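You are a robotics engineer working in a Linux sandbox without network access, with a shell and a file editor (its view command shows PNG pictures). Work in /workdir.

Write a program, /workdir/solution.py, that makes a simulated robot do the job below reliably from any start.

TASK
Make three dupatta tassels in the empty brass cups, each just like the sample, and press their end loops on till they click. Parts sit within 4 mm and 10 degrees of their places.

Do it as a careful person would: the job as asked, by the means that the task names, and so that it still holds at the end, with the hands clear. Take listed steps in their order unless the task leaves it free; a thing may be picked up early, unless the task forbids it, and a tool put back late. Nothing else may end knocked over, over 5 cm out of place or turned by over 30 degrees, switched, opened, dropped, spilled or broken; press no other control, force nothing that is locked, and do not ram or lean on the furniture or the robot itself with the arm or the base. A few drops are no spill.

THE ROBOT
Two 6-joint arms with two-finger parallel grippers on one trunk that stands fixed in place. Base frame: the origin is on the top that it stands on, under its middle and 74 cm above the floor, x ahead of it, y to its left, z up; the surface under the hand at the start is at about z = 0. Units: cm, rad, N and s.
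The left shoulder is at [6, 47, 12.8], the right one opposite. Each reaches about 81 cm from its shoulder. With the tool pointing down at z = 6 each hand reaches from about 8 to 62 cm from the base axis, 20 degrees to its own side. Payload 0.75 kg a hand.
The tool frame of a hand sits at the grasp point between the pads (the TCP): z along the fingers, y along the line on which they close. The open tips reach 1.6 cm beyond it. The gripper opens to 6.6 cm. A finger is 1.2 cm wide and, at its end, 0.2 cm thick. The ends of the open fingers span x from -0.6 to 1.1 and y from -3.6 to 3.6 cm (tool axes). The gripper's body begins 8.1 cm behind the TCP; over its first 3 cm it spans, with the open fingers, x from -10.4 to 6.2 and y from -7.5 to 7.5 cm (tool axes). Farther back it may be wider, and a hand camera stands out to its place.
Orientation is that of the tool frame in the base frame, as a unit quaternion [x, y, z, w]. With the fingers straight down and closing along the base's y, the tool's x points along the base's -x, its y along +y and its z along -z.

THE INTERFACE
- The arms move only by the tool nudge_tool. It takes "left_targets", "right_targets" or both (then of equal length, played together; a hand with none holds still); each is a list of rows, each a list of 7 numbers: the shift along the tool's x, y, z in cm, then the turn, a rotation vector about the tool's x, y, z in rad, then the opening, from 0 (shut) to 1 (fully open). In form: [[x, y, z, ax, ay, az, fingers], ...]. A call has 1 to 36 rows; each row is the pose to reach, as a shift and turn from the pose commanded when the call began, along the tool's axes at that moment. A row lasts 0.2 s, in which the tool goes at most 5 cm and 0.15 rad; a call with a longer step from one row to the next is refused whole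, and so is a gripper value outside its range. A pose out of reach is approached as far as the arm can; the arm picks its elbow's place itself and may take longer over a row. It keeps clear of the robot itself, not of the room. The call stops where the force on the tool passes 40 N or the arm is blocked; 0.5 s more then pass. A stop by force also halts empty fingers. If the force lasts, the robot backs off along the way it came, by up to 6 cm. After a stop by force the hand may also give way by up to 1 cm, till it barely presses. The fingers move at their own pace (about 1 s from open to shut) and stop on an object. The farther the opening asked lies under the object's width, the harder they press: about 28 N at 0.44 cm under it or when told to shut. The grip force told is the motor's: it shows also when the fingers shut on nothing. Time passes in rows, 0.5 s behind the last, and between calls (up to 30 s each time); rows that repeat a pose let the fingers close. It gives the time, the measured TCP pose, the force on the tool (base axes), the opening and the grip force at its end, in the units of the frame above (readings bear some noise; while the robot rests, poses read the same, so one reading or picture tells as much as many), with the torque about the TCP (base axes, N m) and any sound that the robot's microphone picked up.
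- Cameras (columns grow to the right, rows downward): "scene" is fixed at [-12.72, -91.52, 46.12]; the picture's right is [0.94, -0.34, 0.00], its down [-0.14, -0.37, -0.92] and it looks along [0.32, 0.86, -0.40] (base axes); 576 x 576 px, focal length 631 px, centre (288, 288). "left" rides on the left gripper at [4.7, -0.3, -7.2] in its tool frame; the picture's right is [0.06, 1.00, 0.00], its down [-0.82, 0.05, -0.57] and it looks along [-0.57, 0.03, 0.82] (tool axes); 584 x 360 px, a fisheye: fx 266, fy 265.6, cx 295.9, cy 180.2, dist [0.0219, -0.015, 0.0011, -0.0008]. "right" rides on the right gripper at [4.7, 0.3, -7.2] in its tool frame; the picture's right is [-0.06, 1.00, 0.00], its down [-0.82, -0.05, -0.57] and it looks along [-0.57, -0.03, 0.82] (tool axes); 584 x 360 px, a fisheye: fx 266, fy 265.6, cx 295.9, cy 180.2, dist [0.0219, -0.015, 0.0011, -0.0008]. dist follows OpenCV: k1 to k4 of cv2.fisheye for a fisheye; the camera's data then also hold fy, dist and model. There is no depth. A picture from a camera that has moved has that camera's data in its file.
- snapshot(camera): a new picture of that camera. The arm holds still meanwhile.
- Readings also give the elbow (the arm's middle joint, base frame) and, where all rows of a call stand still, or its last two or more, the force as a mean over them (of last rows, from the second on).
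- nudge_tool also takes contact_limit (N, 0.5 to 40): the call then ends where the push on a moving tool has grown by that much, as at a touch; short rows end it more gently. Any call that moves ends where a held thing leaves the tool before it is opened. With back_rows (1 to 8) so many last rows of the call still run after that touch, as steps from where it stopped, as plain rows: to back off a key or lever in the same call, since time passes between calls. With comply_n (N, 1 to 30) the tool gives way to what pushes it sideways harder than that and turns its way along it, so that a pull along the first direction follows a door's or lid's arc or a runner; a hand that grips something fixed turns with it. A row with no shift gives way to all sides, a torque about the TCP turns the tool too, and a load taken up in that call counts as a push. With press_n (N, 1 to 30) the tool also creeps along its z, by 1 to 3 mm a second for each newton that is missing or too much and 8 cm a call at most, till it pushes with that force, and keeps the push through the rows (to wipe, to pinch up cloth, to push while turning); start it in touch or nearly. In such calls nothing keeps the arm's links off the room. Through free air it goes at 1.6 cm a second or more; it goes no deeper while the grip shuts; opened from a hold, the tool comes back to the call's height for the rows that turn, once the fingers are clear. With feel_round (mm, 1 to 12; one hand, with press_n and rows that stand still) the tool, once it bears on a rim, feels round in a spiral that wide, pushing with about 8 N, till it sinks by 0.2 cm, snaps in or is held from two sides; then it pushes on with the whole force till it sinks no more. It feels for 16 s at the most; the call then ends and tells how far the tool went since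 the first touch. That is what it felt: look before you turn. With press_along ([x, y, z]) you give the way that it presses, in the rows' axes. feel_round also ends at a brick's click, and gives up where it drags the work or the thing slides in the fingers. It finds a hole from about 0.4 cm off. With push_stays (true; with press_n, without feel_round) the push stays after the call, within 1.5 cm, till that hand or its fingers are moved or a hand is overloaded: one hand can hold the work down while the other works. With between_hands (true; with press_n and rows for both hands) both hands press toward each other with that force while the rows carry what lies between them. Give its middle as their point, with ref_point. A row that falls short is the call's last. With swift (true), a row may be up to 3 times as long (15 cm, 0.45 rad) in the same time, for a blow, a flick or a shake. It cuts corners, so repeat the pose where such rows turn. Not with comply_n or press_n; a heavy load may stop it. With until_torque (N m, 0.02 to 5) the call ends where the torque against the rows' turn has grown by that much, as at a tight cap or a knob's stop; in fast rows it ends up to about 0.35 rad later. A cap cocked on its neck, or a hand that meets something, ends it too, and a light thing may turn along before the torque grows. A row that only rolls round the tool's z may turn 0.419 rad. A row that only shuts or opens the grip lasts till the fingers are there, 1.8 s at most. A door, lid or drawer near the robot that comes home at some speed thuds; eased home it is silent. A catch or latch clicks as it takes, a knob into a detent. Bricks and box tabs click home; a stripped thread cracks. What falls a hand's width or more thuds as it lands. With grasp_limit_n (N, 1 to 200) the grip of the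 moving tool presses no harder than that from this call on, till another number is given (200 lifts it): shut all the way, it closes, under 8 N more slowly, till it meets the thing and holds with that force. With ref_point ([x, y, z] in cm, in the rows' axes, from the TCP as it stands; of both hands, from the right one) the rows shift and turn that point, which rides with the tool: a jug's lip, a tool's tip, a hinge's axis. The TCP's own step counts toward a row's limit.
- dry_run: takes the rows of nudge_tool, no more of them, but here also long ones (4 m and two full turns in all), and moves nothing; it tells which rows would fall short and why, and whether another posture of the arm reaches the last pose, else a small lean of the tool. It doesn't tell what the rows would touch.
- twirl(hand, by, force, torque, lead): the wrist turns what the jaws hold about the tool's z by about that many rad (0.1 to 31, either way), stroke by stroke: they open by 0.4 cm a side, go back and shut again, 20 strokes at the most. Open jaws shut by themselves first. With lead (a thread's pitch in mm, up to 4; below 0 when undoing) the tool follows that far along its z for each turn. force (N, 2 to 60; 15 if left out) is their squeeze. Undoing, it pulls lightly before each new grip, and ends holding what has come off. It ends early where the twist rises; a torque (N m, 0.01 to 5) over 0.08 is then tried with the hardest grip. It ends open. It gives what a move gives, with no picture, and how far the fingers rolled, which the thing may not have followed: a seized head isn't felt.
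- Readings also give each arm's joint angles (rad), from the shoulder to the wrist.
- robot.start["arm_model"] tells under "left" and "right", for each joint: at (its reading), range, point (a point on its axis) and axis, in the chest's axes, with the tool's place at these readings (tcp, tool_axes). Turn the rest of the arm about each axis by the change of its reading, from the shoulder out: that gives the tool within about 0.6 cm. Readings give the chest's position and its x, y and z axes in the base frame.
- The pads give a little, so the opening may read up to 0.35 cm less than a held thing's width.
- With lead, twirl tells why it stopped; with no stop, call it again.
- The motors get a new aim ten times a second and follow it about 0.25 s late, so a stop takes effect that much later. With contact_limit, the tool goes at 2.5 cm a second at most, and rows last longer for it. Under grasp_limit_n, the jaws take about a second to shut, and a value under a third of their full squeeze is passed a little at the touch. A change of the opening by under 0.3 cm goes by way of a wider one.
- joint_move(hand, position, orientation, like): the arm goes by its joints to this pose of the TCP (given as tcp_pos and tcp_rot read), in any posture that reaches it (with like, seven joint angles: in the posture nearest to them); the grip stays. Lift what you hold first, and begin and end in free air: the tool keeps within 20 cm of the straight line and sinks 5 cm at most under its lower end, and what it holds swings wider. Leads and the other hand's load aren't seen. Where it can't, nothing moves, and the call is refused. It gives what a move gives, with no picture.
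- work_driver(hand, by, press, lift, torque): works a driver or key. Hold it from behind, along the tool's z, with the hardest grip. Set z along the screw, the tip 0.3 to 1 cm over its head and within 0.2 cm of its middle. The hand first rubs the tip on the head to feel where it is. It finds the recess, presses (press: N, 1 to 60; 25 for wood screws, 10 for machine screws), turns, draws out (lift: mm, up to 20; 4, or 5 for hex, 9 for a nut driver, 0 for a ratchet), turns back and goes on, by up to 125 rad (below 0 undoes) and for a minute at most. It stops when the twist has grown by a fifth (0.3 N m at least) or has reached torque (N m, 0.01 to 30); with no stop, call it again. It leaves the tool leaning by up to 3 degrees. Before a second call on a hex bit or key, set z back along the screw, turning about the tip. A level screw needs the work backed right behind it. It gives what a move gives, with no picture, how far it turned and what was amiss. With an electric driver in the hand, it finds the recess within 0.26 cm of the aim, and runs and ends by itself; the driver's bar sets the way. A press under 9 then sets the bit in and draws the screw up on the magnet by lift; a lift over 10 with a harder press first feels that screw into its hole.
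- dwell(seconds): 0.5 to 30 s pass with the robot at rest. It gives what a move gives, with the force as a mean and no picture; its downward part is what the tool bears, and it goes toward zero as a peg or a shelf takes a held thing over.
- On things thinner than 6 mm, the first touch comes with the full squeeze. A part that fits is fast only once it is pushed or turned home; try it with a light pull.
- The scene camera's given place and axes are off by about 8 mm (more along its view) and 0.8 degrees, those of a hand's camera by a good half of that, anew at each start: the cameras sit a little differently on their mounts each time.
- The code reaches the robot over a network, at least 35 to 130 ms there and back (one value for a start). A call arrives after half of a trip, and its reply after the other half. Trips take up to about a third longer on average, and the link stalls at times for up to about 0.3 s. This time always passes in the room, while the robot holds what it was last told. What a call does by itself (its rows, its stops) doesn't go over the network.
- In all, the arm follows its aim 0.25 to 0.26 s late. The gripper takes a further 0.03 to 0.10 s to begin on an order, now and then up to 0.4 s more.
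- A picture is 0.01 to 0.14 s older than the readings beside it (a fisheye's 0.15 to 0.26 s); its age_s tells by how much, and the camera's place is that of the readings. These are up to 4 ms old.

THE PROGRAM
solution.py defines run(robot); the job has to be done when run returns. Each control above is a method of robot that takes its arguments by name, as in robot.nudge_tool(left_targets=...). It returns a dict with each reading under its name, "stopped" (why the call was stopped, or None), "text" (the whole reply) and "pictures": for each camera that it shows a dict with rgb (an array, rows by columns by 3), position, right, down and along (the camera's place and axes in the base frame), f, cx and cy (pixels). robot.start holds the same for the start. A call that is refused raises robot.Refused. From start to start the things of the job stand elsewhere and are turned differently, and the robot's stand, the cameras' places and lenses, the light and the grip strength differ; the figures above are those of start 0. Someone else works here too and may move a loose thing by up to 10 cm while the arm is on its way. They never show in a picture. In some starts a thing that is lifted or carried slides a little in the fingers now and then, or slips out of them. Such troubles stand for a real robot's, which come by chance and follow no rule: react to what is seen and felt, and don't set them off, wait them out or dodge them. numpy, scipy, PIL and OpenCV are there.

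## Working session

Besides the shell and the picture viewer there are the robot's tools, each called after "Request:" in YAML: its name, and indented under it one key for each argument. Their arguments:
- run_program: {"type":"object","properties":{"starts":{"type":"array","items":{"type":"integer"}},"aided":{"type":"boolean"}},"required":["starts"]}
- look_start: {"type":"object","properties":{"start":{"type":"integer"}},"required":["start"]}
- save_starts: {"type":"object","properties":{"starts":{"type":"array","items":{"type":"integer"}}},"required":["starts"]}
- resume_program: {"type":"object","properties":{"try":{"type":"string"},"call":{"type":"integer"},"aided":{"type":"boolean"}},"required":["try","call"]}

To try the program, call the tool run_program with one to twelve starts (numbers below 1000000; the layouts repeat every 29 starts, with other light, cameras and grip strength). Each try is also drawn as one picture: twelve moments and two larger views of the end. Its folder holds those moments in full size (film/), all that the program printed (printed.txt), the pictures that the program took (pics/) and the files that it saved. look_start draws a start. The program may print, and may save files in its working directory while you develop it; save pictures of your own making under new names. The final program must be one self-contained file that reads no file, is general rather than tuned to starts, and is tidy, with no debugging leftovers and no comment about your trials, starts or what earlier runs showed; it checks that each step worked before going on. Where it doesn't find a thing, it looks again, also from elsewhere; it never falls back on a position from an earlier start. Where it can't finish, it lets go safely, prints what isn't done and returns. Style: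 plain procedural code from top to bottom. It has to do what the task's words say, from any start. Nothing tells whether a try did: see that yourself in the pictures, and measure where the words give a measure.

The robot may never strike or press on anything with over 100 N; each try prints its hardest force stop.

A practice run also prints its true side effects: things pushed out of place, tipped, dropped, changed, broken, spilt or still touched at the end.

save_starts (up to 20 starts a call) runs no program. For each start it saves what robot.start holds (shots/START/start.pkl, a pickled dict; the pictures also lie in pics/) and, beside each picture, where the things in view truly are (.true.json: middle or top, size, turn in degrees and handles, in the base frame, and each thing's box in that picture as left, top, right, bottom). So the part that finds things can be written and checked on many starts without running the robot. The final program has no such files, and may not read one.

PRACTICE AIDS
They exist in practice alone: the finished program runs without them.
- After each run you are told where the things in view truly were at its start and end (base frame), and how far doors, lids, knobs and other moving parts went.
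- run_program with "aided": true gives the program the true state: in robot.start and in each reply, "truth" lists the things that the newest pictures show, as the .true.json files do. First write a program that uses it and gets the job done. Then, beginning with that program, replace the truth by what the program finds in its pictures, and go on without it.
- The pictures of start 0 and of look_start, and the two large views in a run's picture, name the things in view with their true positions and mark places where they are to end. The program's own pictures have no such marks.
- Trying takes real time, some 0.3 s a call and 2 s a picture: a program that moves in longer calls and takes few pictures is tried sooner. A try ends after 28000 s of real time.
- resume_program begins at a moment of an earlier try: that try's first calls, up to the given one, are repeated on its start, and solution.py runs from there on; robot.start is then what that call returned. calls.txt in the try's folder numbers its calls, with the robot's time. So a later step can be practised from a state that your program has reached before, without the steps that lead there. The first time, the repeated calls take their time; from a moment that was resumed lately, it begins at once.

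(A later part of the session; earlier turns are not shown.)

```bash
cd /workdir; cat src/c_vision.py
```

```text
# ---------------------------------------------------------------- pictures

def bend(lens, angle):
    k = lens["dist"]
    square = angle * angle
    return 1 + square * (k[0] + square * (k[1] + square * (k[2] + square * k[3])))


def project(lens, points):
    """Pixels of points given in the camera's frame."""
    radius = np.hypot(points[..., 0], points[..., 1]) + 1e-9
    angle = np.arctan2(radius, points[..., 2])
    scale = angle * bend(lens, angle) / radius
    return np.stack([lens["cx"] + lens["f"] * scale * points[..., 0],
                     lens["cy"] + lens["fy"] * scale * points[..., 1]], -1)


def rays(lens, pixels):
    """Directions of pixels in the camera's frame."""
    x, y = (pixels[..., 0] - lens["cx"]) / lens["f"], (pixels[..., 1] - lens["cy"]) / lens["fy"]
    radius = angle = np.hypot(x, y) + 1e-9
    for _ in range(5):
        angle = radius / bend(lens, angle)
    return np.stack([np.sin(angle) * x / radius, np.sin(angle) * y / radius, np.cos(angle)], -1)


def sample(image, pixels):
    grid = pixels.reshape(-1, pixels.shape[-2], 2).astype(np.float32)
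    values = cv2.remap(image, grid, None, cv2.INTER_LINEAR, borderMode=cv2.BORDER_REPLICATE)
    return values.reshape(pixels.shape[:-1] + image.shape[2:])


def place_view(view):
    """Work out where the camera stood, by the calibration as it is now."""
    offset, mount = ARM[view["hand"]]["mount"]
    position, tool, view["joint axes"], view["joint points"] = chain(view["hand"], view["q"] + view["noise"])
    view["tcp"], view["tool"], view["eye"], view["axes"] = position, tool, position + tool @ offset, tool @ mount


def snap(hand):
    """Take a picture with a hand's camera."""
    arm = ARM[hand]
    picture = WORLD["robot"].snapshot(camera=hand)["pictures"][hand]
    view = {"hand": hand, "lens": arm["lens"], "rgb": np.asarray(picture["rgb"]), "q": arm["q"],
            "noise": np.zeros(6), "width": arm["width"], "sights": []}
    place_view(view)
    return view


def local(view, points):
    return (points - view["eye"]) @ view["axes"]


def pixels_of(view, points):
    return project(view["lens"], local(view, points))


def on_plane(view, pixels, height):
    """Where the rays of pixels meet a level plane."""
    direction = rays(view["lens"], pixels) @ view["axes"].T
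    reach = (height - view["eye"][2]) / np.minimum(direction[..., 2], -1e-3)
    return view["eye"] + direction * reach[..., None]


def table_colour(views):
    """The table's colour: the commonest bright, warm tint in the upper part of the pictures."""
    rgb = np.vstack([view["rgb"][4:120:3, 90:-90:3].reshape(-1, 3) for view in views]) + 1.0
    tint = np.log(rgb[:, [0, 2]] / rgb[:, [1]])
    keep = (rgb[:, 1] > 70) & (rgb.max(1) < 250) & (tint[:, 0] - tint[:, 1] > 0.1)
    middle = np.median(tint[keep], 0)
    for _ in range(3):
        middle = np.median(tint[keep & (length(tint - middle) < 0.07)], 0)
    return np.exp([middle[0], 0, middle[1]]).astype(np.float32)


def colours(view):
    """The picture with the table's colour as (1, 1, 1)."""
    if WORLD.get("shown") is not view:
        image = view["rgb"].astype(np.float32) / ARM[view["hand"]]["table colour"]
        coarse = image[::4, ::4].reshape(-1, 3) + 1
        table = coarse[(np.ptp(np.log(coarse), axis=1) < 0.07) & (coarse[:, 1] > 75), 1]
        WORLD["shown"], WORLD["colours"] = view, image / np.float32(np.median(table) if len(table) > 300 else 170)
    return WORLD["colours"]


def in_sight(view, pixels, margin=3):
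    height, width = view["rgb"].shape[:2]
    x, y = pixels[..., 0], pixels[..., 1]
    inside = (x > margin) & (x < width - 1 - margin) & (y > margin) & (y < height - 1 - margin)
    return inside & (np.hypot(x - view["lens"]["cx"], y - view["lens"]["cy"]) < 280)


def behind_fingers(view, pixels, grow=2):
    """Which pixels the hand's own fingers cover."""
    if WORLD.get("masked") is not view:
        offset, mount = ARM[view["hand"]]["mount"]
        mask = np.zeros(view["rgb"].shape[:2], np.uint8)
        for side in (-1, 1):
            corners = FINGERTIP + [0, view["width"] / 2, 0]
            corners[0] += 2.2 * (corners[0] - corners[1])
            corners[3] += 2.0 * (corners[3] - corners[2])
            edge = np.vstack([np.linspace(corners[k], corners[k + 1], 8) for k in range(3)]) * [1, side, 1]
            outline = project(view["lens"], (edge - offset) @ mount)
            far = 300 + 400 * side
            outline = np.vstack([[far, outline[0, 1]], outline, [outline[-1, 0], 500], [far, 500]])
            cv2.fillPoly(mask, [np.round(outline).astype(np.int32)], 1)
        WORLD["masked"], WORLD["finger gap"] = view, cv2.distanceTransform(1 - mask, cv2.DIST_L2, 3)
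    return sample(WORLD["finger gap"], pixels) <= grow


def steepness(image, pixels, normals, reach):
    """Offsets along each normal, and how steeply the image falls there; in colour, how fast it changes."""
    steps = np.arange(-reach - 2, reach + 2.01, 0.25)
    profiles = sample(image, pixels[:, None] + steps[:, None] * normals[:, None])
    fall = -4 * ndimage.gaussian_filter1d(profiles, 3.2, axis=1, order=1)
    return steps, length(fall) if fall.ndim == 3 else fall


def find_edges(image, pixels, normals, reach):
    """Along each normal, the offset of the steepest edge, and its fall a pixel."""
    steps, fall = steepness(image, pixels, normals, reach)
    best = fall[:, 8:-8].argmax(1) + 8
    a, b, c = (fall[np.arange(len(best)), best + k] for k in (-1, 0, 1))
    peak = (b >= a) & (b >= c)
    return steps[best] + 0.25 * np.clip(0.5 * (a - c) / np.minimum(a - 2 * b + c, -1e-9), -1, 1), b * peak


def best_shift(image, pixels, normals, reach):
    """The shift of a whole outline, in pixels, that lays it best onto edges."""
    steps, fall = steepness(image, pixels, normals, reach)
    fall = ndimage.maximum_filter1d(np.sqrt(np.maximum(fall, 0)), 5, axis=1)
    shifts = np.mgrid[-int(reach):int(reach) + 1, -int(reach):int(reach) + 1].reshape(2, -1).T
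    shifts = shifts[length(shifts) <= reach]
    columns = np.round(4 * (shifts @ normals.T - steps[0])).astype(int)
    return shifts[fall[np.arange(len(pixels)), columns].sum(1).argmax()]


def edge_step(rates, offsets, weights, scale, stiffness):
    """Robust least squares step that brings an outline onto its edges, and the misses left."""
    step = np.zeros(rates.shape[1])
    for spread in (3 * scale, 2 * scale, scale, scale):
        w = weights / (1 + ((offsets - rates @ step) / spread) ** 2) ** 2
        step = np.linalg.solve(rates.T @ (rates * w[:, None]) + stiffness, rates.T @ (w * offsets))
    return step, offsets - rates @ step


def pixel_rates(lens, points, normals):
    """How fast outline points move along their normals when they shift in the camera's frame."""
    moved = project(lens, points[:, None] + 1e-3 * np.eye(3)) - project(lens, points)[:, None]
    return np.einsum("nkj,nj->nk", moved, normals) * 1e3


def calibrate_mount(hand, views):
    """Find where the camera truly sits from the outline of the open fingertips."""
    arm = ARM[hand]
    lens, (offset, mount) = arm["lens"], arm["mount"]
    bright = -np.sort([view["rgb"][..., 0] for view in views], 0)[-3].astype(np.float32)
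    points, along = [], []
    for side in (-1, 1):
        corners = (FINGERTIP + [0, np.mean([view["width"] for view in views]) / 2, 0]) * [1, side, 1]
        for k, count in enumerate((10, 8, 12)):
            points.append(corners[k] + (corners[k + 1] - corners[k]) * np.linspace(0.15, 0.85, count)[:, None])
            along.append(np.tile((corners[k + 1] - corners[k]) * side, (count, 1)))
    points, along = (np.vstack(points) - offset) @ mount, np.vstack(along) @ mount
    tangent = unit(project(lens, points + 0.01 * along) - project(lens, points))
    normals = np.c_[-tangent[:, 1], tangent[:, 0]]
    shifts = np.mgrid[-1.2:1.21:0.08, -1.6:1.61:0.08, -2.1:2.11:0.3].reshape(3, -1).T
    pixels, smooth = project(lens, points + shifts[:, None]), cv2.GaussianBlur(bright, (0, 0), 1.5)
    shift = shifts[(sample(smooth, pixels - 3 * normals) - sample(smooth, pixels + 3 * normals)).sum(1).argmax()]
    roll, middle = 0.0, unit(points.mean(0))
    for reach in (4, 3, 2, 2):
        moved = points @ turn(middle * roll).T + shift
        offsets, falls = find_edges(bright, project(lens, moved), normals, reach)
        rates = pixel_rates(lens, moved, normals)
        rates = np.c_[rates, (rates * np.cross(middle, moved)).sum(1)]
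        step, misses = edge_step(rates, offsets, 1.0 * (falls > 6), 0.6, np.diag([1, 1, 1, 100]))
        shift, roll = shift + step[:3], roll + step[3]
    if np.mean((abs(misses) < 1) & (falls > 6)) < 0.7:
        raise Trouble(f"the {hand} camera does not show its fingertips")
    mount = mount @ turn(-middle * roll)
    arm["mount"] = (offset - mount @ shift, mount)


def silhouette(lens, profile, foot, axis, count=40):
    """Points on the outline of a round, convex thing, their pixels and outward normals."""
    across = unit(np.cross(axis, foot + 1e-3))
    angle = np.arange(48)[:, None] * np.pi / 24
    ring = 1.0012 * (np.cos(angle) * across + np.sin(angle) * np.cross(axis, across))
    points = (foot + profile[:, 1, None, None] * axis + profile[:, 0, None, None] * ring).reshape(-1, 3)
    hull = cv2.convexHull(project(lens, points).astype(np.float32), returnPoints=False).ravel()
    points = points[np.r_[hull, hull[0]]]
    run = np.r_[0, np.cumsum(length(np.diff(project(lens, points), axis=0)))]
    spots = (np.arange(count) + np.array([[0.5], [0.25], [0.75]])) * run[-1] / count
    points = np.stack([np.interp(spots, run, points[:, k]) for k in range(3)], -1)
    pixels, before, after = project(lens, points)
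    normals = unit((after - before)[:, ::-1] * [1, -1])
    return points[0], pixels, normals * np.sign((normals * (pixels - pixels.mean(0))).sum())


def tinted(view, kind):
    """The picture in the form that brings out a thing's outline. A pearl may be lighter or darker than the ground."""
    if kind == "pearl":
        return np.sqrt(colours(view) + 0.03) @ np.float32([[2.4, 0, 0], [-2.4, -2.1, 0.6], [0, 2.1, 0]])
    return colours(view) @ np.float32(TINT[kind])


def middle_of(kind):
    return SHAPE[kind][-1, 1] / 2


def resting(kind, axis):
    """How high a part's middle is above the ground when it rests with that axis."""
    radius, height = SHAPE[kind].T
    return (radius * length(axis[:2]) + (middle_of(kind) - height) * axis[2]).max()


def fit_outline(view, kind, foot, axis=UP, reach=4.0, hidden=-1.0, lean=1e-4):
    """Fit a thing's outline near where it is expected. Gives a sight: its middle in the camera's frame.

    The thing is covered up to the height `hidden`, and its axis may be off by about the angle `lean`."""
    lens, image, profile, lift = view["lens"], tinted(view, kind), SHAPE[kind], middle_of(kind)
    middle, axis = local(view, foot + lift * axis), axis @ view["axes"]
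    skipped = UNSEEN.get(kind, (99, 99))
    for span in (None, 3.5, 2.5, 2.0, 1.5):
        count = 80 if length(middle) < 13 else 40
        points, pixels, normals = silhouette(lens, profile, middle - lift * axis, axis, count)
        height = (points - middle) @ axis + lift
        shown = in_sight(view, pixels) & (height > hidden) & ((height < skipped[0]) | (height > skipped[1]))
        shown &= ~behind_fingers(view, pixels, 1)
        if shown.sum() < 12:
            return None
        if span is None:
            shift = best_shift(image, pixels[shown], normals[shown], reach)
            middle = rays(lens, project(lens, middle) + shift) * length(middle)
            continue
        offsets, falls = find_edges(image, pixels, normals, span)
        weights = shown * np.clip(falls / max(np.median(falls[shown]), 0.01), 0, 1) ** 2
        rates, ray = pixel_rates(lens, points, normals), unit(middle)
        size = profile[:, 0].max() * lens["f"] / length(middle)
        stiffness = np.diag([1e-2] * 3 + [lean ** -2] * 3)
        stiffness[:3, :3] += np.outer(ray, ray) * (40 / length(middle)) ** 2
        step, misses = edge_step(np.c_[rates, np.cross(points - middle, rates)], offsets, weights,
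                                 0.5 + 0.015 * size, stiffness)
        middle, axis = middle + step[:3], turn(step[3:]) @ axis
    good = shown & (abs(misses) < 0.7 + 0.6 * (kind == "pearl") + 0.02 * size) & (falls > 0.012)
    grasp = rates[good].T @ rates[good] * 2 / len(good) / (0.25 + 0.004 * size) ** 2
    spread = np.linalg.inv(grasp + 1e-3 * np.eye(3)) + np.outer(ray, ray) * (0.4 * length(middle) / size) ** 2
    inside = sample(colours(view), pixels[shown] - 0.3 * size * normals[shown])
    return {"kind": kind, "middle": middle, "lift": lift, "axis": axis, "size": size, "pixels": pixels,
            "normals": normals, "weight": np.linalg.cholesky(np.linalg.inv(spread)).T,
            "match": good.sum() / shown.sum(), "shown": shown.mean(), "tints": np.median(tints(inside), 1)}


def ground_at(view, sight, height):
    """Foot of a sighted thing, if it stands at that height."""
    return on_plane(view, project(view["lens"], sight["middle"]), height + sight["lift"]) - UP * sight["lift"]


def size_error(view, sight, height):
    """By how much a sighted thing looks too large to stand at that height, as a logarithm."""
    middle = ground_at(view, sight, height) + UP * sight["lift"]
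    return np.log(length(middle - view["eye"]) / length(sight["middle"]))


def tints(rgb):
    """Redness, blueness and brightness as logarithms; all are 0 on the table."""
    log = np.log(np.maximum(rgb, 0) + 0.03)
    return log[..., 0] - log[..., 1], log[..., 2] - log[..., 1], log[..., 1]


def grounds(rgb):
    """Which colours are the table's and which the tray's."""
    red, blue, bright = tints(rgb)
    return (abs(red) < 0.08) & (abs(blue) < 0.14), (red < -0.06) & (red > -0.35) & (blue > 0.14) & (bright < -0.15)


def blobs(view, mask, height):
    """Patches of a mask as (place on a level plane, width in cm)."""
    count, labels, stats, centres = cv2.connectedComponentsWithStats(mask.astype(np.uint8))
    found = []
    for k in range(1, count):
        if stats[k, 4] >= 14 and in_sight(view, centres[k]):
            place = on_plane(view, centres[k], height)
            distance = length(place - view["eye"])
            if distance < 62 and view["eye"][2] - height > 0.3 * distance:
                found.append((place, 2 * np.sqrt(stats[k, 4] / np.pi) * distance / view["lens"]["f"]))
    return found


def spot_parts(view):
    """Sights of all small parts that stand on the table or the tray."""
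    image = colours(view)
    red, blue, bright = tints(cv2.GaussianBlur(image, (0, 0), 0.8))
    gold = (blue < -0.25) & (red < 0.3)
    masks = [(("bead",), (red < -0.42) & (blue < 0.4) & (bright > -1.4)), (("cap", "loop"), gold)]
    masks += [(("pearl",), (blue > 0.06) & (abs(red + 0.06) < 0.13) & (bright + blue > least)) for least in (-0.05, 0.2)]
    sights = []
    for kinds, mask in masks:
        mask = cv2.morphologyEx(mask.astype(np.uint8), cv2.MORPH_CLOSE, np.ones((3, 3), np.uint8))
        for place, width in blobs(view, mask, 1.0):
            for kind in kinds:
                if 0.55 < width / (2 * SHAPE[kind][:, 0].max()) < (1.7 if kind == "loop" else 1.3):
                    foot = on_plane(view, pixels_of(view, place), 0.2 + middle_of(kind) + 0.25 * (kind == "loop"))
                    foot[2] = 0.2
                    sight = check_part(view, fit_outline(view, kind, foot, reach=2.5 + 60 / length(place - view["eye"])))
                    if sight and all(length(unit(sight["middle"]) - unit(other["middle"])) * length(sight["middle"]) > 1
                                     for other in sights):
                        sights.append(sight)
    return sights


def check_part(view, sight):
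    """Keep a sight only if outline, size and surroundings are those of a part standing free."""
    if not sight or sight["shown"] < 0.6 or sight["match"] < 0.6:
        return None
    foot = ground_at(view, sight, 0.2)
    if abs(size_error(view, sight, 0.2)) > 0.1 + 1.0 / sight["size"]:
        return None
    image, pixels = colours(view), sight["pixels"]
    around = pixels + sight["normals"] * (3 + 0.25 * sight["size"])
    table, tray = grounds(sample(image, around)[in_sight(view, around, 0) & ~behind_fingers(view, around)])
    if len(table) < 12 or np.mean(table | tray) < 0.5:
        return None
    sight["floor"] = TRAY_FLOOR * (tray.sum() > table.sum())
    sight["bright"] = np.percentile(tints(sample(image, 0.6 * pixels + 0.4 * pixels.mean(0)))[2], 40)
    if sight["kind"] == "cap" and sight["bright"] > -0.2:
        spare = fit_outline(view, "spare", foot - UP * 0.3)
        if spare and spare["match"] >= sight["match"]:
            return {**sight, **spare}
    return sight


def fit_rim(view, foot):
    """Sight of an empty cup near a place, by its bright rim round the dark hollow; or None."""
    shifts = np.mgrid[-0.8:0.81:0.04, -0.8:0.81:0.04, :1].reshape(3, -1).T
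    ring = np.array([level(angle) for angle in np.arange(36) * np.pi / 18])
    top = np.r_[foot[:2], CUP_RIM - 0.05]
    rim = top + np.array([1.25, 1.55, 1.85])[:, None, None] * ring
    pixels = pixels_of(view, rim)
    covered = ndimage.maximum_filter1d(tints(sample(colours(view), pixels))[0].max(0), 3, mode="wrap") > 0.45
    shown = (in_sight(view, pixels, 6) & ~behind_fingers(view, pixels, 6)).all(0) & ~covered
    if shown.sum() < 12:
        return None
    gold = np.sqrt(np.clip(colours(view) @ np.float32([0, 1.5, -1]), 0, 1))
    inner, middle, outer = sample(gold, pixels_of(view, rim[:, None, shown] + shifts[:, None]))
    score = (middle - 0.6 * inner - 0.4 * outer).mean(1)
    if score.max() < 0.09:
        return None
    best = np.maximum(score - score.max() + 0.02, 0)
    middle = local(view, top + best @ shifts / best.sum())
    weight = (np.eye(3) - 0.99 * np.outer(unit(middle), unit(middle))) * view["lens"]["f"] / (0.6 * length(middle))
    return {"kind": "cup", "middle": middle, "lift": top[2] - CUP_FLOOR, "weight": weight, "match": score.max()}


def find_hole(view, sight, axes):
    """Of some axes, the one along which a bead's dark hole lies in its bright end, and how plainly."""
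    middle, top = sight["middle"], sight["lift"]
    axes = axes[(unit(middle + top * axes) * axes).sum(1) < -0.3]
    if not len(axes):
        return sight["axis"], 0.0
    image = np.log(cv2.GaussianBlur(colours(view)[..., 1], (0, 0), 0.6) + 0.05)
    across, angle = unit(np.cross(axes, middle + 1e-3)), np.arange(12)[:, None] * np.pi / 6
    ring = np.cos(angle) * across[:, None] + np.sin(angle) * np.cross(axes, across)[:, None]
    core, bore, end = (sample(image, project(view["lens"], middle + height * axes[:, None] + radius * ring))
                       for radius, height in ((0.06, top - 0.15), (0.15, top - 0.15), (0.45, top)))
    score = np.sort(end, 1)[:, :6].mean(1) - (core + bore).mean(1) / 2
    weights = np.maximum(score - score.max() + 0.15 * abs(score.max()) + 0.01, 0) * (axes @ axes[score.argmax()] > 0.97)
    return unit(weights @ axes), score.max()


def find_ring(view, sight, axes):
    """Of some axes, the one that a loop's ring stands on; the direction across the ring; and how plain it is."""
    middle, scale = sight["middle"], view["lens"]["f"] / length(sight["middle"])
    gold = cv2.GaussianBlur(np.clip(-2.5 * tints(colours(view))[1], 0, 1), (0, 0), 0.06 * scale) - 0.5
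    cv2.fillConvexPoly(gold, np.round(sight["pixels"]).astype(np.int32), 0)
    side, spin = unit(np.cross(axes, middle + 1e-3)), np.arange(45)[:, None, None] * np.pi / 45
    across, angle = np.cos(spin) * side + np.sin(spin) * np.cross(axes, side), np.arange(25)[:, None] * np.pi / 12
    ring = project(view["lens"], middle + (RING_HEIGHT - sight["lift"] + RING_RADIUS * np.cos(angle)) * axes[:, None]
                   + RING_RADIUS * np.sin(angle) * across[:, :, None])
    score = (sample(gold, ring[:, :, 1:]) * (length(np.diff(ring, axis=2)) / scale + 0.05)).sum(2)
    i, j = np.unravel_index(score.argmax(), score.shape)
    return axes[j], across[i, j], score.max()


def ring_heading(view, sight):
    """The heading of the plane in which the ring of a standing loop lies."""
    across = view["axes"] @ find_ring(view, sight, sight["axis"][None])[1]
    return np.arctan2(across[1], across[0])


def fit_pose(view, kind, middle, axis):
    """Like fit_outline, for a thing that may have turned about its middle."""
    lift = middle_of(kind)
    if kind in ("tassel", "cap"):
        sights = []
        for start in [axis, *(axis + 0.3 * level(k * np.pi / 2) @ swing(UP, axis).T for k in range(4))]:
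            sights.append(fit_outline(view, kind, middle - lift * unit(start), unit(start), reach=14, lean=0.2))
            if sights[0] and sights[0]["match"] > 0.82:
                break
        return max(filter(None, sights), key=lambda sight: sight["match"] + 0.05 * (sight is sights[0]), default=None)
    sight = fit_outline(view, kind, middle - lift * axis, axis, reach=16)
    for spread in (0.6, 0.15):
        if not sight:
            break
        if kind == "loop":
            new, _, score = find_ring(view, sight, directions(sight["axis"], spread, 0.06))
        else:
            new, score = find_hole(view, sight, directions(sight["axis"], spread, 0.03))
        foot = view["eye"] + view["axes"] @ (sight["middle"] - lift * new)
        turned = score > 0.15 and fit_outline(view, kind, foot, view["axes"] @ new)
        if turned and turned["match"] > sight["match"] - (0.02 if kind == "loop" else 0.15):
            sight = turned
    return sight


def likeness(view):
    """How golden and how red each pixel is, from 0 to 1."""
    red, blue, _ = tints(cv2.GaussianBlur(colours(view), (0, 0), 0.7))
    return np.clip((-blue - 0.1) / 0.25, 0, 1) * (red < 0.45), np.clip((red - 0.2) / 0.3, 0, 1)


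def fit_colour(view, images, kind, middle, axis, reach):
    """How well a tassel or brass part in some pose covers its colour within `reach` cm, and at which pixel."""
    gold, body = images[0], images[kind == "tassel"]
    foot, scale = middle - middle_of(kind) * axis, view["lens"]["f"] / length(middle - view["eye"])
    points, edge, normals = silhouette(view["lens"], SHAPE[kind], local(view, foot), axis @ view["axes"])
    height, skipped = (points - local(view, foot)) @ (axis @ view["axes"]), UNSEEN.get(kind, (99, 99))
    keep = (height < skipped[0] + 0.1) | (height > skipped[1])
    edge, margin = edge[keep], normals[keep] * (0.8 + 0.06 * scale)
    shifts = np.mgrid[-12:13, -12:13].reshape(2, -1).T[:, None] * scale * reach / 12
    score = (sample(body, edge - margin + shifts) - sample(body, edge + margin + shifts)).mean(1)
    if kind == "tassel":
        neck_and_pin = pixels_of(view, foot + np.r_[4.6, 4.9, 5.2, 7:12][:, None] * axis)
        score = 0.75 * score + 0.25 * sample(gold, neck_and_pin + shifts).mean(1)
    if kind == "loop":
        angle = np.linspace(-2, 2, 11)[:, None]
        rings = [foot + (RING_HEIGHT + RING_RADIUS * np.cos(angle)) * axis
                 + RING_RADIUS * np.sin(angle) * (swing(UP, axis) @ level(k * np.pi / 6)) for k in range(6)]
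        score = 0.65 * score + 0.35 * np.max([sample(gold, pixels_of(view, ring) + shifts).mean(1) for ring in rings], 0)
    return score.max(), pixels_of(view, middle) + shifts[score.argmax(), 0]


def fit_rest(views, kind, place, floor, reach):
    """Of the ways a tassel or brass part can rest near a place, the one that suits the views: score, middle, axis."""
    images, options = [likeness(view) for view in views], []
    axes = [UP] + [turn(level(heading) * np.radians(lean)) @ UP for lean in RESTS[kind]
                   for heading in np.radians(np.arange(0, 360 if lean < 180 else 1, 7.5))]
    for axis in axes:
        middle = np.r_[place[:2], floor + resting(kind, axis)]
        fits = [fit_colour(view, image, kind, middle, axis, reach) for view, image in zip(views, images)]
        places = [on_plane(view, pixel, middle[2]) for view, (_, pixel) in zip(views, fits)]
        options.append((np.mean([score for score, _ in fits]), np.median(places, 0), axis))
    return max(options, key=lambda option: option[0])


def find_tip(view, guess, top):
    """Where a standing tassel's pin ends, near a guess; or None. The pin is bare from the height `top` up."""
    end_height = guess[2] + 0.1
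    across = unit(np.cross(guess - view["eye"], UP))
    sides, heights = np.arange(-1.2, 1.21, 0.025), np.arange(max(top, guess[2] - 3), end_height + 1.2, 0.05)
    pixels = pixels_of(view, guess * [1, 1, 0] + sides[:, None] * across + heights[:, None, None] * UP)
    strip = ndimage.uniform_filter1d(sample(tinted(view, "cap"), pixels), 7, axis=1)
    ridge = strip - np.maximum(np.roll(strip, 12, 1), np.roll(strip, -12, 1))
    ridge[~in_sight(view, pixels)] = 0
    rows, best = np.arange(len(heights)), (0, None)
    for lean in np.arange(-0.1, 0.101, 0.01):
        columns = np.arange(22, len(sides) - 22) + np.round(lean * (heights - end_height) / 0.025).astype(int)[:, None]
        scores = np.cumsum(np.clip(ridge[rows[:, None], columns], 0, 0.25) - 0.05, 0)
        end, k = np.unravel_index(scores.argmax(), scores.shape)
        if scores[end, k] > best[0]:
            best = (scores[end, k], end, columns[:, k])
    if best[0] < 0.5 or best[1] < 6:
        return None
    _, end, columns = best
    near = rows[max(end - 24, 0):end - 2]
    window = np.maximum(ridge[near[:, None], columns[near, None] + np.arange(-8, 9)], 0).sum(0) + 1e-6
    side = sides[columns[end]] + 0.025 * (window ** 2 @ np.arange(-8, 9)) / (window ** 2).sum()
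    fall = -ndimage.gaussian_filter1d(strip[rows, columns], 2.0, order=1)
    end += fall[end - 6:end + 7].argmax() - 6
    tip = guess * [1, 1, 0] + side * across + heights[end] * UP
    return np.r_[on_plane(view, pixels_of(view, tip), end_height)[:2], guess[2]]
```

```bash
cd /workdir; cat src/d_map.py src/e_plan.py
```

```text
# ---------------------------------------------------------------- map and calibration

def new_mark(kind, foot, floor):
    """A thing on the map; its floor is the height it stands at.

    Of a part that lies, both tell where it would stand if it were turned upright about its middle."""
    MARKS.append({"kind": kind, "foot": np.array(foot, float), "floor": floor, "axis": UP, "there": True})
    return MARKS[-1]


def foot_of(mark):
    """Where the lower end of a part is, however it lies."""
    return mark["foot"] + middle_of(mark["kind"]) * (UP - mark["axis"])


def adjust(rounds=2):
    """Fit both arms' errors, the readings' noise and the things' places to all sights."""
    views = [view for view in VIEWS if any("mark" in sight for sight in view["sights"])]
    marks = list({id(s["mark"]): s["mark"] for view in views for s in view["sights"] if "mark" in s}.values())
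    size = len(ERROR_SPREAD)
    first_mark = 2 * size + 6 * len(views)
    column = {id(mark): first_mark + 3 * k for k, mark in enumerate(marks)}
    for _ in range(rounds):
        values, rows, columns, misses = [], [], [], []
        for k, view in enumerate(views):
            place_view(view)
            sights = [sight for sight in view["sights"] if "mark" in sight]
            points = np.array([s["mark"]["foot"] + UP * s["lift"] for s in sights])
            weight = np.array([s["weight"] for s in sights])
            miss = np.einsum("nij,nj->ni", weight, np.array([s["middle"] for s in sights]) - local(view, points))
            trust = 1 / np.sqrt(1 + (miss ** 2).sum(1) / 12)
            spins = np.vstack([np.eye(3)[:2], view["joint axes"], view["tool"].T])
            hubs = np.vstack([view["joint points"][[0, 0]], view["joint points"], [view["tcp"]] * 3])
            swing = np.cross(spins, points[:, None] - hubs)
            plain, own = np.tile(np.eye(3), (len(sights), 1, 1)), np.tile(view["tool"].T, (len(sights), 1, 1))
            rates = np.concatenate([-plain, -swing[:, :8], -own, -swing[:, 8:], -swing[:, 2:8], plain], 1)
            rates = np.einsum("nij,nkj->nik", weight @ view["axes"].T * trust[:, None, None], rates)
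            shared = np.r_[HANDS.index(view["hand"]) * size + np.arange(size), 2 * size + 6 * k + np.arange(6)]
            where = np.array([np.r_[shared, column[id(s["mark"])] + np.arange(3)] for s in sights])
            rows.append(np.repeat(sum(map(len, misses)) + np.arange(miss.size), where.shape[1]))
            columns.append(np.repeat(where, 3, 0).ravel())
            values.append(rates.ravel())
            misses.append((miss * trust[:, None]).ravel())
        firmness = [ERROR_SPREAD ** -2] * 2 + [JOINT_NOISE ** -2] * len(views)
        pull = [-ARM[hand]["errors"] for hand in HANDS] + [-view["noise"] for view in views]
        for mark in marks:
            drop = mark["floor"] - mark["foot"][2]
            firmness.append([1e-2, 1e-2, 1 / (0.02 ** 2 + (drop / 3) ** 2)])
            pull.append(UP * drop)
        firmness, pull, misses = np.concatenate(firmness), np.concatenate(pull), np.concatenate(misses)
        rates = sparse.csr_matrix((np.concatenate(values), (np.concatenate(rows), np.concatenate(columns))),
                                  (len(misses), len(pull)))
        step = splu((rates.T @ rates + sparse.diags(firmness)).tocsc()).solve(rates.T @ misses + firmness * pull)
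        for k, hand in enumerate(HANDS):
            ARM[hand]["errors"] = ARM[hand]["errors"] + step[k * size:(k + 1) * size]
        for k, view in enumerate(views):
            view["noise"] = view["noise"] + step[2 * size + 6 * k:][:6]
        for mark in marks:
            mark["foot"] = mark["foot"] + step[column[id(mark)]:][:3]
    for view in VIEWS:
        place_view(view)


def gather(views, gate):
    """Group sights of one kind that lie within the gate of each other into marks."""
    MARKS.clear()
    loose = [(view, sight, ground_at(view, sight, sight["floor"])) for view in views for sight in view["sights"]]
    for _, sight, _ in loose:
        sight.pop("mark", None)
    while loose:
        places = np.array([place[:2] for _, _, place in loose])
        kinds = np.array([sight["kind"] for _, sight, _ in loose])
        gaps = length(places[:, None] - places) + 99 * (kinds[:, None] != kinds)
        seed = np.maximum(1 - (gaps / gate) ** 2, 0).sum(1).argmax()
        group = {}
        for k in np.argsort(gaps[seed]):
            if gaps[seed, k] < gate:
                group.setdefault(id(loose[k][0]), k)
        if len(group) < 2:
            break
        members = [loose[k] for k in group.values()]
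        floor = np.median([sight["floor"] for _, sight, _ in members] + [members[0][1]["floor"]] * (1 - len(group) % 2))
        foot = np.r_[np.mean([place[:2] for _, _, place in members], 0), floor]
        if all(length(mark["foot"] - foot) > 1.6 for mark in MARKS):
            mark = new_mark(str(kinds[seed]), foot, floor)
            mark["count"] = len(members)
            for _, sight, _ in members:
                sight["mark"] = mark
        loose = [item for k, item in enumerate(loose) if k not in group.values()]


def mosaic(views, height):
    """A level plane as the views agree on it: their median colour in each cell."""
    size = TABLE[1] - TABLE[0]
    coarse = np.mgrid[:size[0], :size[1], :1].reshape(3, *size).transpose(1, 2, 0) + np.r_[TABLE[0] + 0.5, height]
    layers = np.empty((*size * CELLS, 3, len(views)), np.uint8)
    for k, view in enumerate(views):
        pixels = pixels_of(view, coarse).astype(np.float32)
        clear = in_sight(view, pixels) & ~behind_fingers(view, pixels, 5) & (length(coarse - view["eye"]) < 58)
        layer = np.clip(128 * sample(colours(view), cv2.resize(pixels, None, fx=CELLS, fy=CELLS)), 0, 254)
        layer[cv2.resize(clear.astype(np.uint8), None, fx=CELLS, fy=CELLS) == 0] = 255
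        layers[..., k] = layer
    layers.sort(kind="stable")
    count = (layers[..., :1, :] < 255).sum(-1, keepdims=True, dtype=np.int16)
    middle = np.take_along_axis(layers, (count - 1) // 2, -1)[..., 0]
    return np.where(count[..., 0] > 0, middle / np.float32(128), np.float32(1))


def cell_place(cell, height):
    return np.r_[TABLE[0] + (np.array(cell) + 0.5) / CELLS, height]


def cell_of(place):
    """A place as a point of a mosaic, the way OpenCV counts."""
    return np.round((place[:2] - TABLE[0]) * CELLS).astype(int)[::-1].tolist()


def ring_mean(image, inner, outer):
    """Mean of a mosaic over a ring round each cell."""
    reach = int(outer * CELLS) + 1
    radius = np.hypot(*np.mgrid[-reach:reach + 1, -reach:reach + 1]) / CELLS
    kernel = ((radius >= inner) & (radius <= outer)).astype(np.float32)
    return cv2.filter2D(image, -1, kernel / kernel.sum())


def row_of_three(score, spacing, height):
    """The three evenly spaced places in a line whose lowest score is highest, and that score."""
    best = (-np.inf, None)
    for heading in np.radians(np.arange(0, 180, 1.5)):
        step = spacing * level(heading)
        row = score
        for side in (-1, 1):
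            move = np.c_[np.eye(2), side * CELLS * step[1::-1]]
            row = np.minimum(row, cv2.warpAffine(score, move, score.shape[::-1]))
        if row.max() > best[0]:
            middle = cell_place(np.unravel_index(row.argmax(), row.shape), height)
            best = (row.max(), [middle - step, middle, middle + step])
    return best


def sight_mark(views, mark):
    """Tie the mark of a cup or a tassel to all views that show it well."""
    for view in views:
        distance = length(mark["foot"] - view["eye"])
        if mark["kind"] == "cup":
            sight = distance < 40 and view["eye"][2] - CUP_RIM > 0.5 * distance and fit_rim(view, mark["foot"])
        else:
            sight = distance < 45 and fit_outline(view, "tassel", mark["foot"], reach=3 + 130 / distance, hidden=2.2)
        if sight and (mark["kind"] == "cup" or sight["match"] > 0.55):
            view["sights"].append({**sight, "mark": mark})


def find_cups(views):
    """Feet of the three empty cups."""
    image = mosaic(views, CUP_RIM)
    gold = 1.5 * image[..., 1] - image[..., 2]
    rim = ring_mean(gold, 1.35, 1.7)
    score, feet = row_of_three(np.minimum(rim - ring_mean(gold, 0, 1.0), rim - ring_mean(gold, 2.1, 2.6)),
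                               CUP_SPACING, CUP_FLOOR)
    if score < 0.05:
        raise Trouble("the three empty cups were not found")
    return feet


def red_columns(views):
    """How much each cell looks like a standing tassel."""
    scores = []
    for height in (4.0, 7.0):
        red = np.clip(tints(mosaic(views, height))[0], 0, 0.7)
        scores.append(ring_mean(red, 0, 0.7) - 0.7 * ring_mean(red, 2.2, 3.2))
    return np.minimum(*scores)


def find_sample(views, red):
    """Foot of the sample: the tassel that has a large bead on it."""
    teal = np.clip(-tints(mosaic(views, SEAT["bead"] + middle_of("bead")))[0], 0, 0.7)
    score = np.minimum(red, ring_mean(teal, 0, 0.8))
    return cell_place(np.unravel_index(score.argmax(), score.shape), CUP_FLOOR)


def disc(radius):
    return cv2.getStructuringElement(cv2.MORPH_ELLIPSE, (2 * round(radius * CELLS) + 1,) * 2)


def patches(mask, radius):
    """Outlines of the patches of a mosaic's mask that hold a disc of that radius."""
    mask = cv2.morphologyEx(mask.astype(np.uint8), cv2.MORPH_OPEN, disc(radius))
    return cv2.findContours(mask, cv2.RETR_EXTERNAL, cv2.CHAIN_APPROX_SIMPLE)[0]


def map_clutter(views):
    """For each of a few heights, how far each cell is from clutter that high: tray rim, small things, basket."""
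    image = mosaic(views, 1.0)
    red, blue, bright = tints(image)
    rim, small, basket = np.zeros((3, *red.shape), np.uint8)
    cv2.drawContours(small, patches((abs(red + 0.05) > 0.3) | (blue < -0.25) | (bright < -1.0), 0.5), -1, 1, -1)
    for mark in MARKS:
        if mark["there"] and mark["kind"] in LAYERS[1:]:
            cv2.circle(small, cell_of(mark["foot"]), 9, 0, -1)
    bluish = grounds(image)[1].astype(np.uint8)
    for x, y, radius, _ in TRUNK:
        cv2.circle(bluish, cell_of([x, y]), int(CELLS * (radius + 1)), 0, -1)
    for tray in sorted(patches(bluish, 1.5), key=cv2.contourArea)[-1:]:
        WORLD["tray"] = cv2.boxPoints(cv2.minAreaRect(tray))
        cv2.polylines(rim, [np.round(WORLD["tray"]).astype(np.int32)], True, 1, 2)
    red, blue, bright = tints(cv2.GaussianBlur(image, (0, 0), 2))
    wicker = cv2.morphologyEx((red - blue > 0.13).astype(np.uint8), cv2.MORPH_CLOSE, disc(1.0))
    pieces = [piece for piece in patches(wicker, 1.0) if cv2.arcLength(piece, True) > 70 * CELLS]
    for piece in pieces:
        cv2.fillConvexPoly(basket, cv2.convexHull(piece), 1)
    masks = {1.3: rim, 2.8: small, 9.5: cv2.dilate(basket, disc(1.0)), 16.5: cv2.erode(basket, disc(2.5))}
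    return {top: cv2.distanceTransform(1 - mask, cv2.DIST_L2, 5) / CELLS for top, mask in masks.items()}


def floor_at(place):
    """The height of what a part would rest on at a place: the cups' block, the tray or the table."""
    if min(length(place[:2] - [x, y]) - radius for x, y, radius, top in WORLD["block"] if top == BLOCK_TOP) < -0.5:
        return BLOCK_TOP
    return TRAY_FLOOR * ("tray" in WORLD and cv2.pointPolygonTest(WORLD["tray"], cell_of(place), False) > 0)


# ---------------------------------------------------------------- keeping clear

def cylinders(kind, foot, axis=UP):
    """A thing as upright cylinders: x, y, radius, top."""
    if kind == "tassel" and axis[2] < 0.9:
        return [[*(foot + along * axis)[:2], 1.3, foot[2] + 4.6] for along in (-2.2, 0, 2.2)]
    if kind == "tassel":
        return [[*foot[:2], 1.25, foot[2] + SHAPE[kind][-1, 1]], [*foot[:2], 0.3, foot[2] + PIN_TIP]]
    return [[*foot[:2], SHAPE[kind][:, 0].max() + 0.1 * (kind == "loop"), foot[2] + TALL[kind]]]


def obstacles(around=None):
    """All slender things on the map, but for those at one place."""
    things = list(WORLD["fixtures"])
    for mark in MARKS:
        if mark["there"] and (around is None or length(mark["foot"][:2] - around[:2]) > 1.2):
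            things += cylinders(mark["kind"], mark["foot"], mark["axis"])
    return np.array(things)


def gaps_to(things, centres):
    """How far points are from the nearest obstacle."""
    cells = np.clip(((centres[..., :2] - TABLE[0]) * CELLS).astype(int), 0, (TABLE[1] - TABLE[0]) * CELLS - 1)
    apart = [length(centres[..., None, :2] - things[:, :2]) - things[:, 2]]
    apart += [distance[cells[..., :1], cells[..., 1:]] for distance in WORLD["clutter"].values()]
    apart, above = np.concatenate(apart, -1), centres[..., 2:] - np.r_[things[:, 3], list(WORLD["clutter"])]
    return np.where(above > 0, np.hypot(np.maximum(apart, 0), above), apart).min(-1)


def clearance(poses, width, things, load=None):
    """For each pose, how near the hand and its load come to an obstacle."""
    finger = FINGER_BALLS + [0, width / 2, 0, 0]
    balls = [finger, finger * [1, -1, 1, 1], HAND_BALLS]
    if load:
        heights = np.arange(0.6, min(TALL[load["kind"]], 7), 1.2)[:, None]
        balls.append(np.c_[load["foot"] + heights * load["axis"], 0 * heights + 1.4])
    balls = np.vstack(balls)
    centres = np.array([position + balls[:, :3] @ axes.T for position, axes in poses])
    body = slice(2 * len(finger), 2 * len(finger) + len(HAND_BALLS))
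    gaps = gaps_to(things, centres)
    gaps[:, body] = np.minimum(gaps[:, body], centres[:, body, 2])
    return (gaps - balls[:, 3]).min(1)


def raised(hand, q, height):
    """Joint angles of the same attitude higher up, drawn in toward the base where the reach ends."""
    position, axes = chain(hand, q)[:2]
    if position[2] < height:
        for back in range(0, 30, 3):
            above = solve(hand, np.r_[position[:2], height] - back * level(bearing(hand, position)[0]), axes, q)
            if above is not None and above[2] > STRETCHED:
                return [above]
    return []


def travel(hand, position, axes):
    """Bring the hand to a pose by the shortest of a few ways that keeps clear of everything."""
    arm, things = ARM[hand], obstacles()
    goal = solve(hand, position, axes)
    if goal is None:
        raise Trouble(f"the {hand} hand cannot reach {np.round(position, 1)}")
    middle = solve(hand, *post(hand, np.degrees(arm["q"][0] + goal[0]) / 2, 32, 28, 0, 15))
    ways = []
    for first in (0, 14, 21, 27):
        for last in (0, 14, 21, 27):
            for between in ([], [middle])[:1 + (first == last)]:
                stops = [arm["q"], *raised(hand, arm["q"], first), *between, *raised(hand, goal, last), goal]
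                poses = [chain(hand, q)[:2] for q in joint_path(hand, stops, 2.0)]
                gaps = clearance(poses, arm["width"], things, arm["load"])
                ends = np.minimum(np.arange(len(gaps)), np.arange(len(gaps))[::-1])
                wanted = np.minimum(1.0 + 0.5 * ends, 3.0)
                low = np.maximum(min(8, position[2], poses[0][0][2]) - np.array([p[2] for p, _ in poses]), 0)
                ways.append((20 * (np.maximum(wanted - gaps, 0) ** 2 + low ** 2).sum() + len(gaps), gaps.min(), stops))
    cost, gap, stops = min(ways, key=lambda way: way[0])
    note("travel", hand, round(cost), round(gap, 1), len(stops))
    drive(hand, joint_path(hand, stops, 3.5))


def held(kind, tilt):
    """How a part sits in the fingers: its foot and axis in the tool frame."""
    height, tips, _ = HOLD[kind]
    axis = np.array([-np.sin(tilt), 0, -np.cos(tilt)])
    x = 0.35 + 0.7 * np.sin(tilt) * (kind == "cap")
    z = FINGERTIP[1, 2] - (height - tips - (FINGERTIP[1, 0] - x) * np.sin(tilt)) / np.cos(tilt)
    return {"kind": kind, "tilt": tilt, "foot": np.array([x, 0, z]) - height * axis, "axis": axis}


def held_lying(mark, heading, tilt):
    """How a part that lies sits in the fingers, whose tips stay clear of the ground."""
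    kind, height = mark["kind"], HOLD[mark["kind"]][0]
    axis = attitude(heading, tilt).T @ mark["axis"]
    depth = min(resting(kind, mark["axis"]) + (height - middle_of(kind)) * mark["axis"][2] - 0.22, 0.9)
    z = max(z + ((x - 0.4) * np.sin(tilt) - depth) / np.cos(tilt) for x, _, z in FINGERTIP[1:3])
    return {"kind": kind, "tilt": tilt, "foot": np.array([0.4, 0, z]) - height * axis, "axis": axis}


def carrying(load, foot, heading):
    """The tool's pose that stands its load upright with the foot at a place."""
    axes = attitude(heading, load["tilt"])
    axes = swing(axes @ load["axis"], UP) @ axes
    return foot - axes @ load["foot"], axes


def stand_off(position, axes):
    """A pose drawn back from a grasp, from which the camera shows the part."""
    return position + 4 * UP - 5 * axes[:, 2], axes


def opening(kind):
    return HOLD[kind][2] + 1.3


def rate_pose(hand, kind, position, axes, rise, things):
    """How well a hand can work at a pose, rise from it and draw back: (merit, room), or None."""
    ends, q, elbow = [position + rise * UP, stand_off(position, axes)[0]], None, STRETCHED
    for place in ends + [position]:
        q = solve(hand, place, axes, q)
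        if q is None or q[2] < 0.45 or q[4] < 0.3:
            return None
        elbow = min(elbow, q[2])
    poses = [(position + t * (end - position), axes) for end in ends for t in (0, 0.12, 0.25, 0.5, 0.75, 1)]
    room = clearance(poses, opening(kind), things).min()
    return min(room, 1.2) + 0.05 * min(room, 3) - 3 * (STRETCHED - elbow), room


def stance(hand, load, foot, rise, things, heading):
    """How well a hand can hold a load upright at a place: (merit, room, heading), or None."""
    swivel = wrap(heading - bearing(hand, foot)[0])
    rating = abs(swivel) < 2 and rate_pose(hand, load["kind"], *carrying(load, foot, heading), rise, things)
    return (rating[0] - 0.25 * abs(swivel - WORLD["habit"][1]), rating[1], heading) if rating else None


def straddles(heading, ring):
    """Whether fingers with that heading pass on either side of a loop's ring, so that they can't catch in it."""
    return ring is None or abs(np.cos(heading - ring)) > 0.64


def rise_over(kind):
    """How far above its seat a part is held before it is set on."""
    return 4.0 if kind == "tassel" else CUP_FLOOR + PIN_TIP + 2.5 - SEAT[kind]


def nearby(foot, extra=()):
    """The obstacles that a hand at a place could meet."""
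    things = np.vstack([obstacles(foot), *extra])
    gaps = length(things[:, :2] - foot[:2])
    return things[gaps <= max(gaps.min(), 28)]


def best_stances(kind, foot, rise, extra=(), ring=None):
    """For each hand and tilt that can hold a part at a place, the best stance."""
    things, found = nearby(foot, extra), {}
    for hand in HANDS:
        for tilt in TILTS:
            for swivel in SWIVELS:
                merit, heading = found.get((hand, tilt), (-np.inf,))[0], bearing(hand, foot)[0] + swivel
                if merit < 1.3 - 0.25 * abs(swivel - WORLD["habit"][1]) and straddles(heading, ring):
                    option = stance(hand, held(kind, tilt), foot, rise, things, heading)
                    if option and option[0] > merit:
                        found[hand, tilt] = option
    return found


def turning_stances(mark, foot, ways):
    """Like best_stances for both ends of a move that turns a loop's ring along the row of cups, as the sample's is."""
    takes, gives, here, there = {}, {}, nearby(mark["foot"]), nearby(foot)
    for hand, tilt in ways:
        load, pairs = held("loop", tilt), []
        for heading in bearing(hand, foot)[0] + SWIVELS[:13]:
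            give = straddles(heading, WORLD["row"]) and stance(hand, load, foot, rise_over("loop"), there, heading)
            for half in (0, np.pi) if give else ():
                pairs.append((stance(hand, load, mark["foot"], 3.5, here, heading + mark["ring"] - WORLD["row"] + half), give))
        pairs = [pair for pair in pairs if pair[0]]
        if pairs:
            takes[hand, tilt], gives[hand, tilt] = max(pairs, key=lambda pair: pair[0][0] + pair[1][0])
    return takes, gives


def best_way(takes, gives):
    """Of the hands and tilts that suit both ends of a move, the best, as (merit, room, hand, tilt)."""
    ways = [(takes[way][0] + gives[way][0] - 1.2 * abs(way[1] - WORLD["habit"][0]), min(takes[way][1], gives[way][1]), *way)
            for way in takes if way in gives]
    return max(ways, default=(-9, -9, None, None))
```

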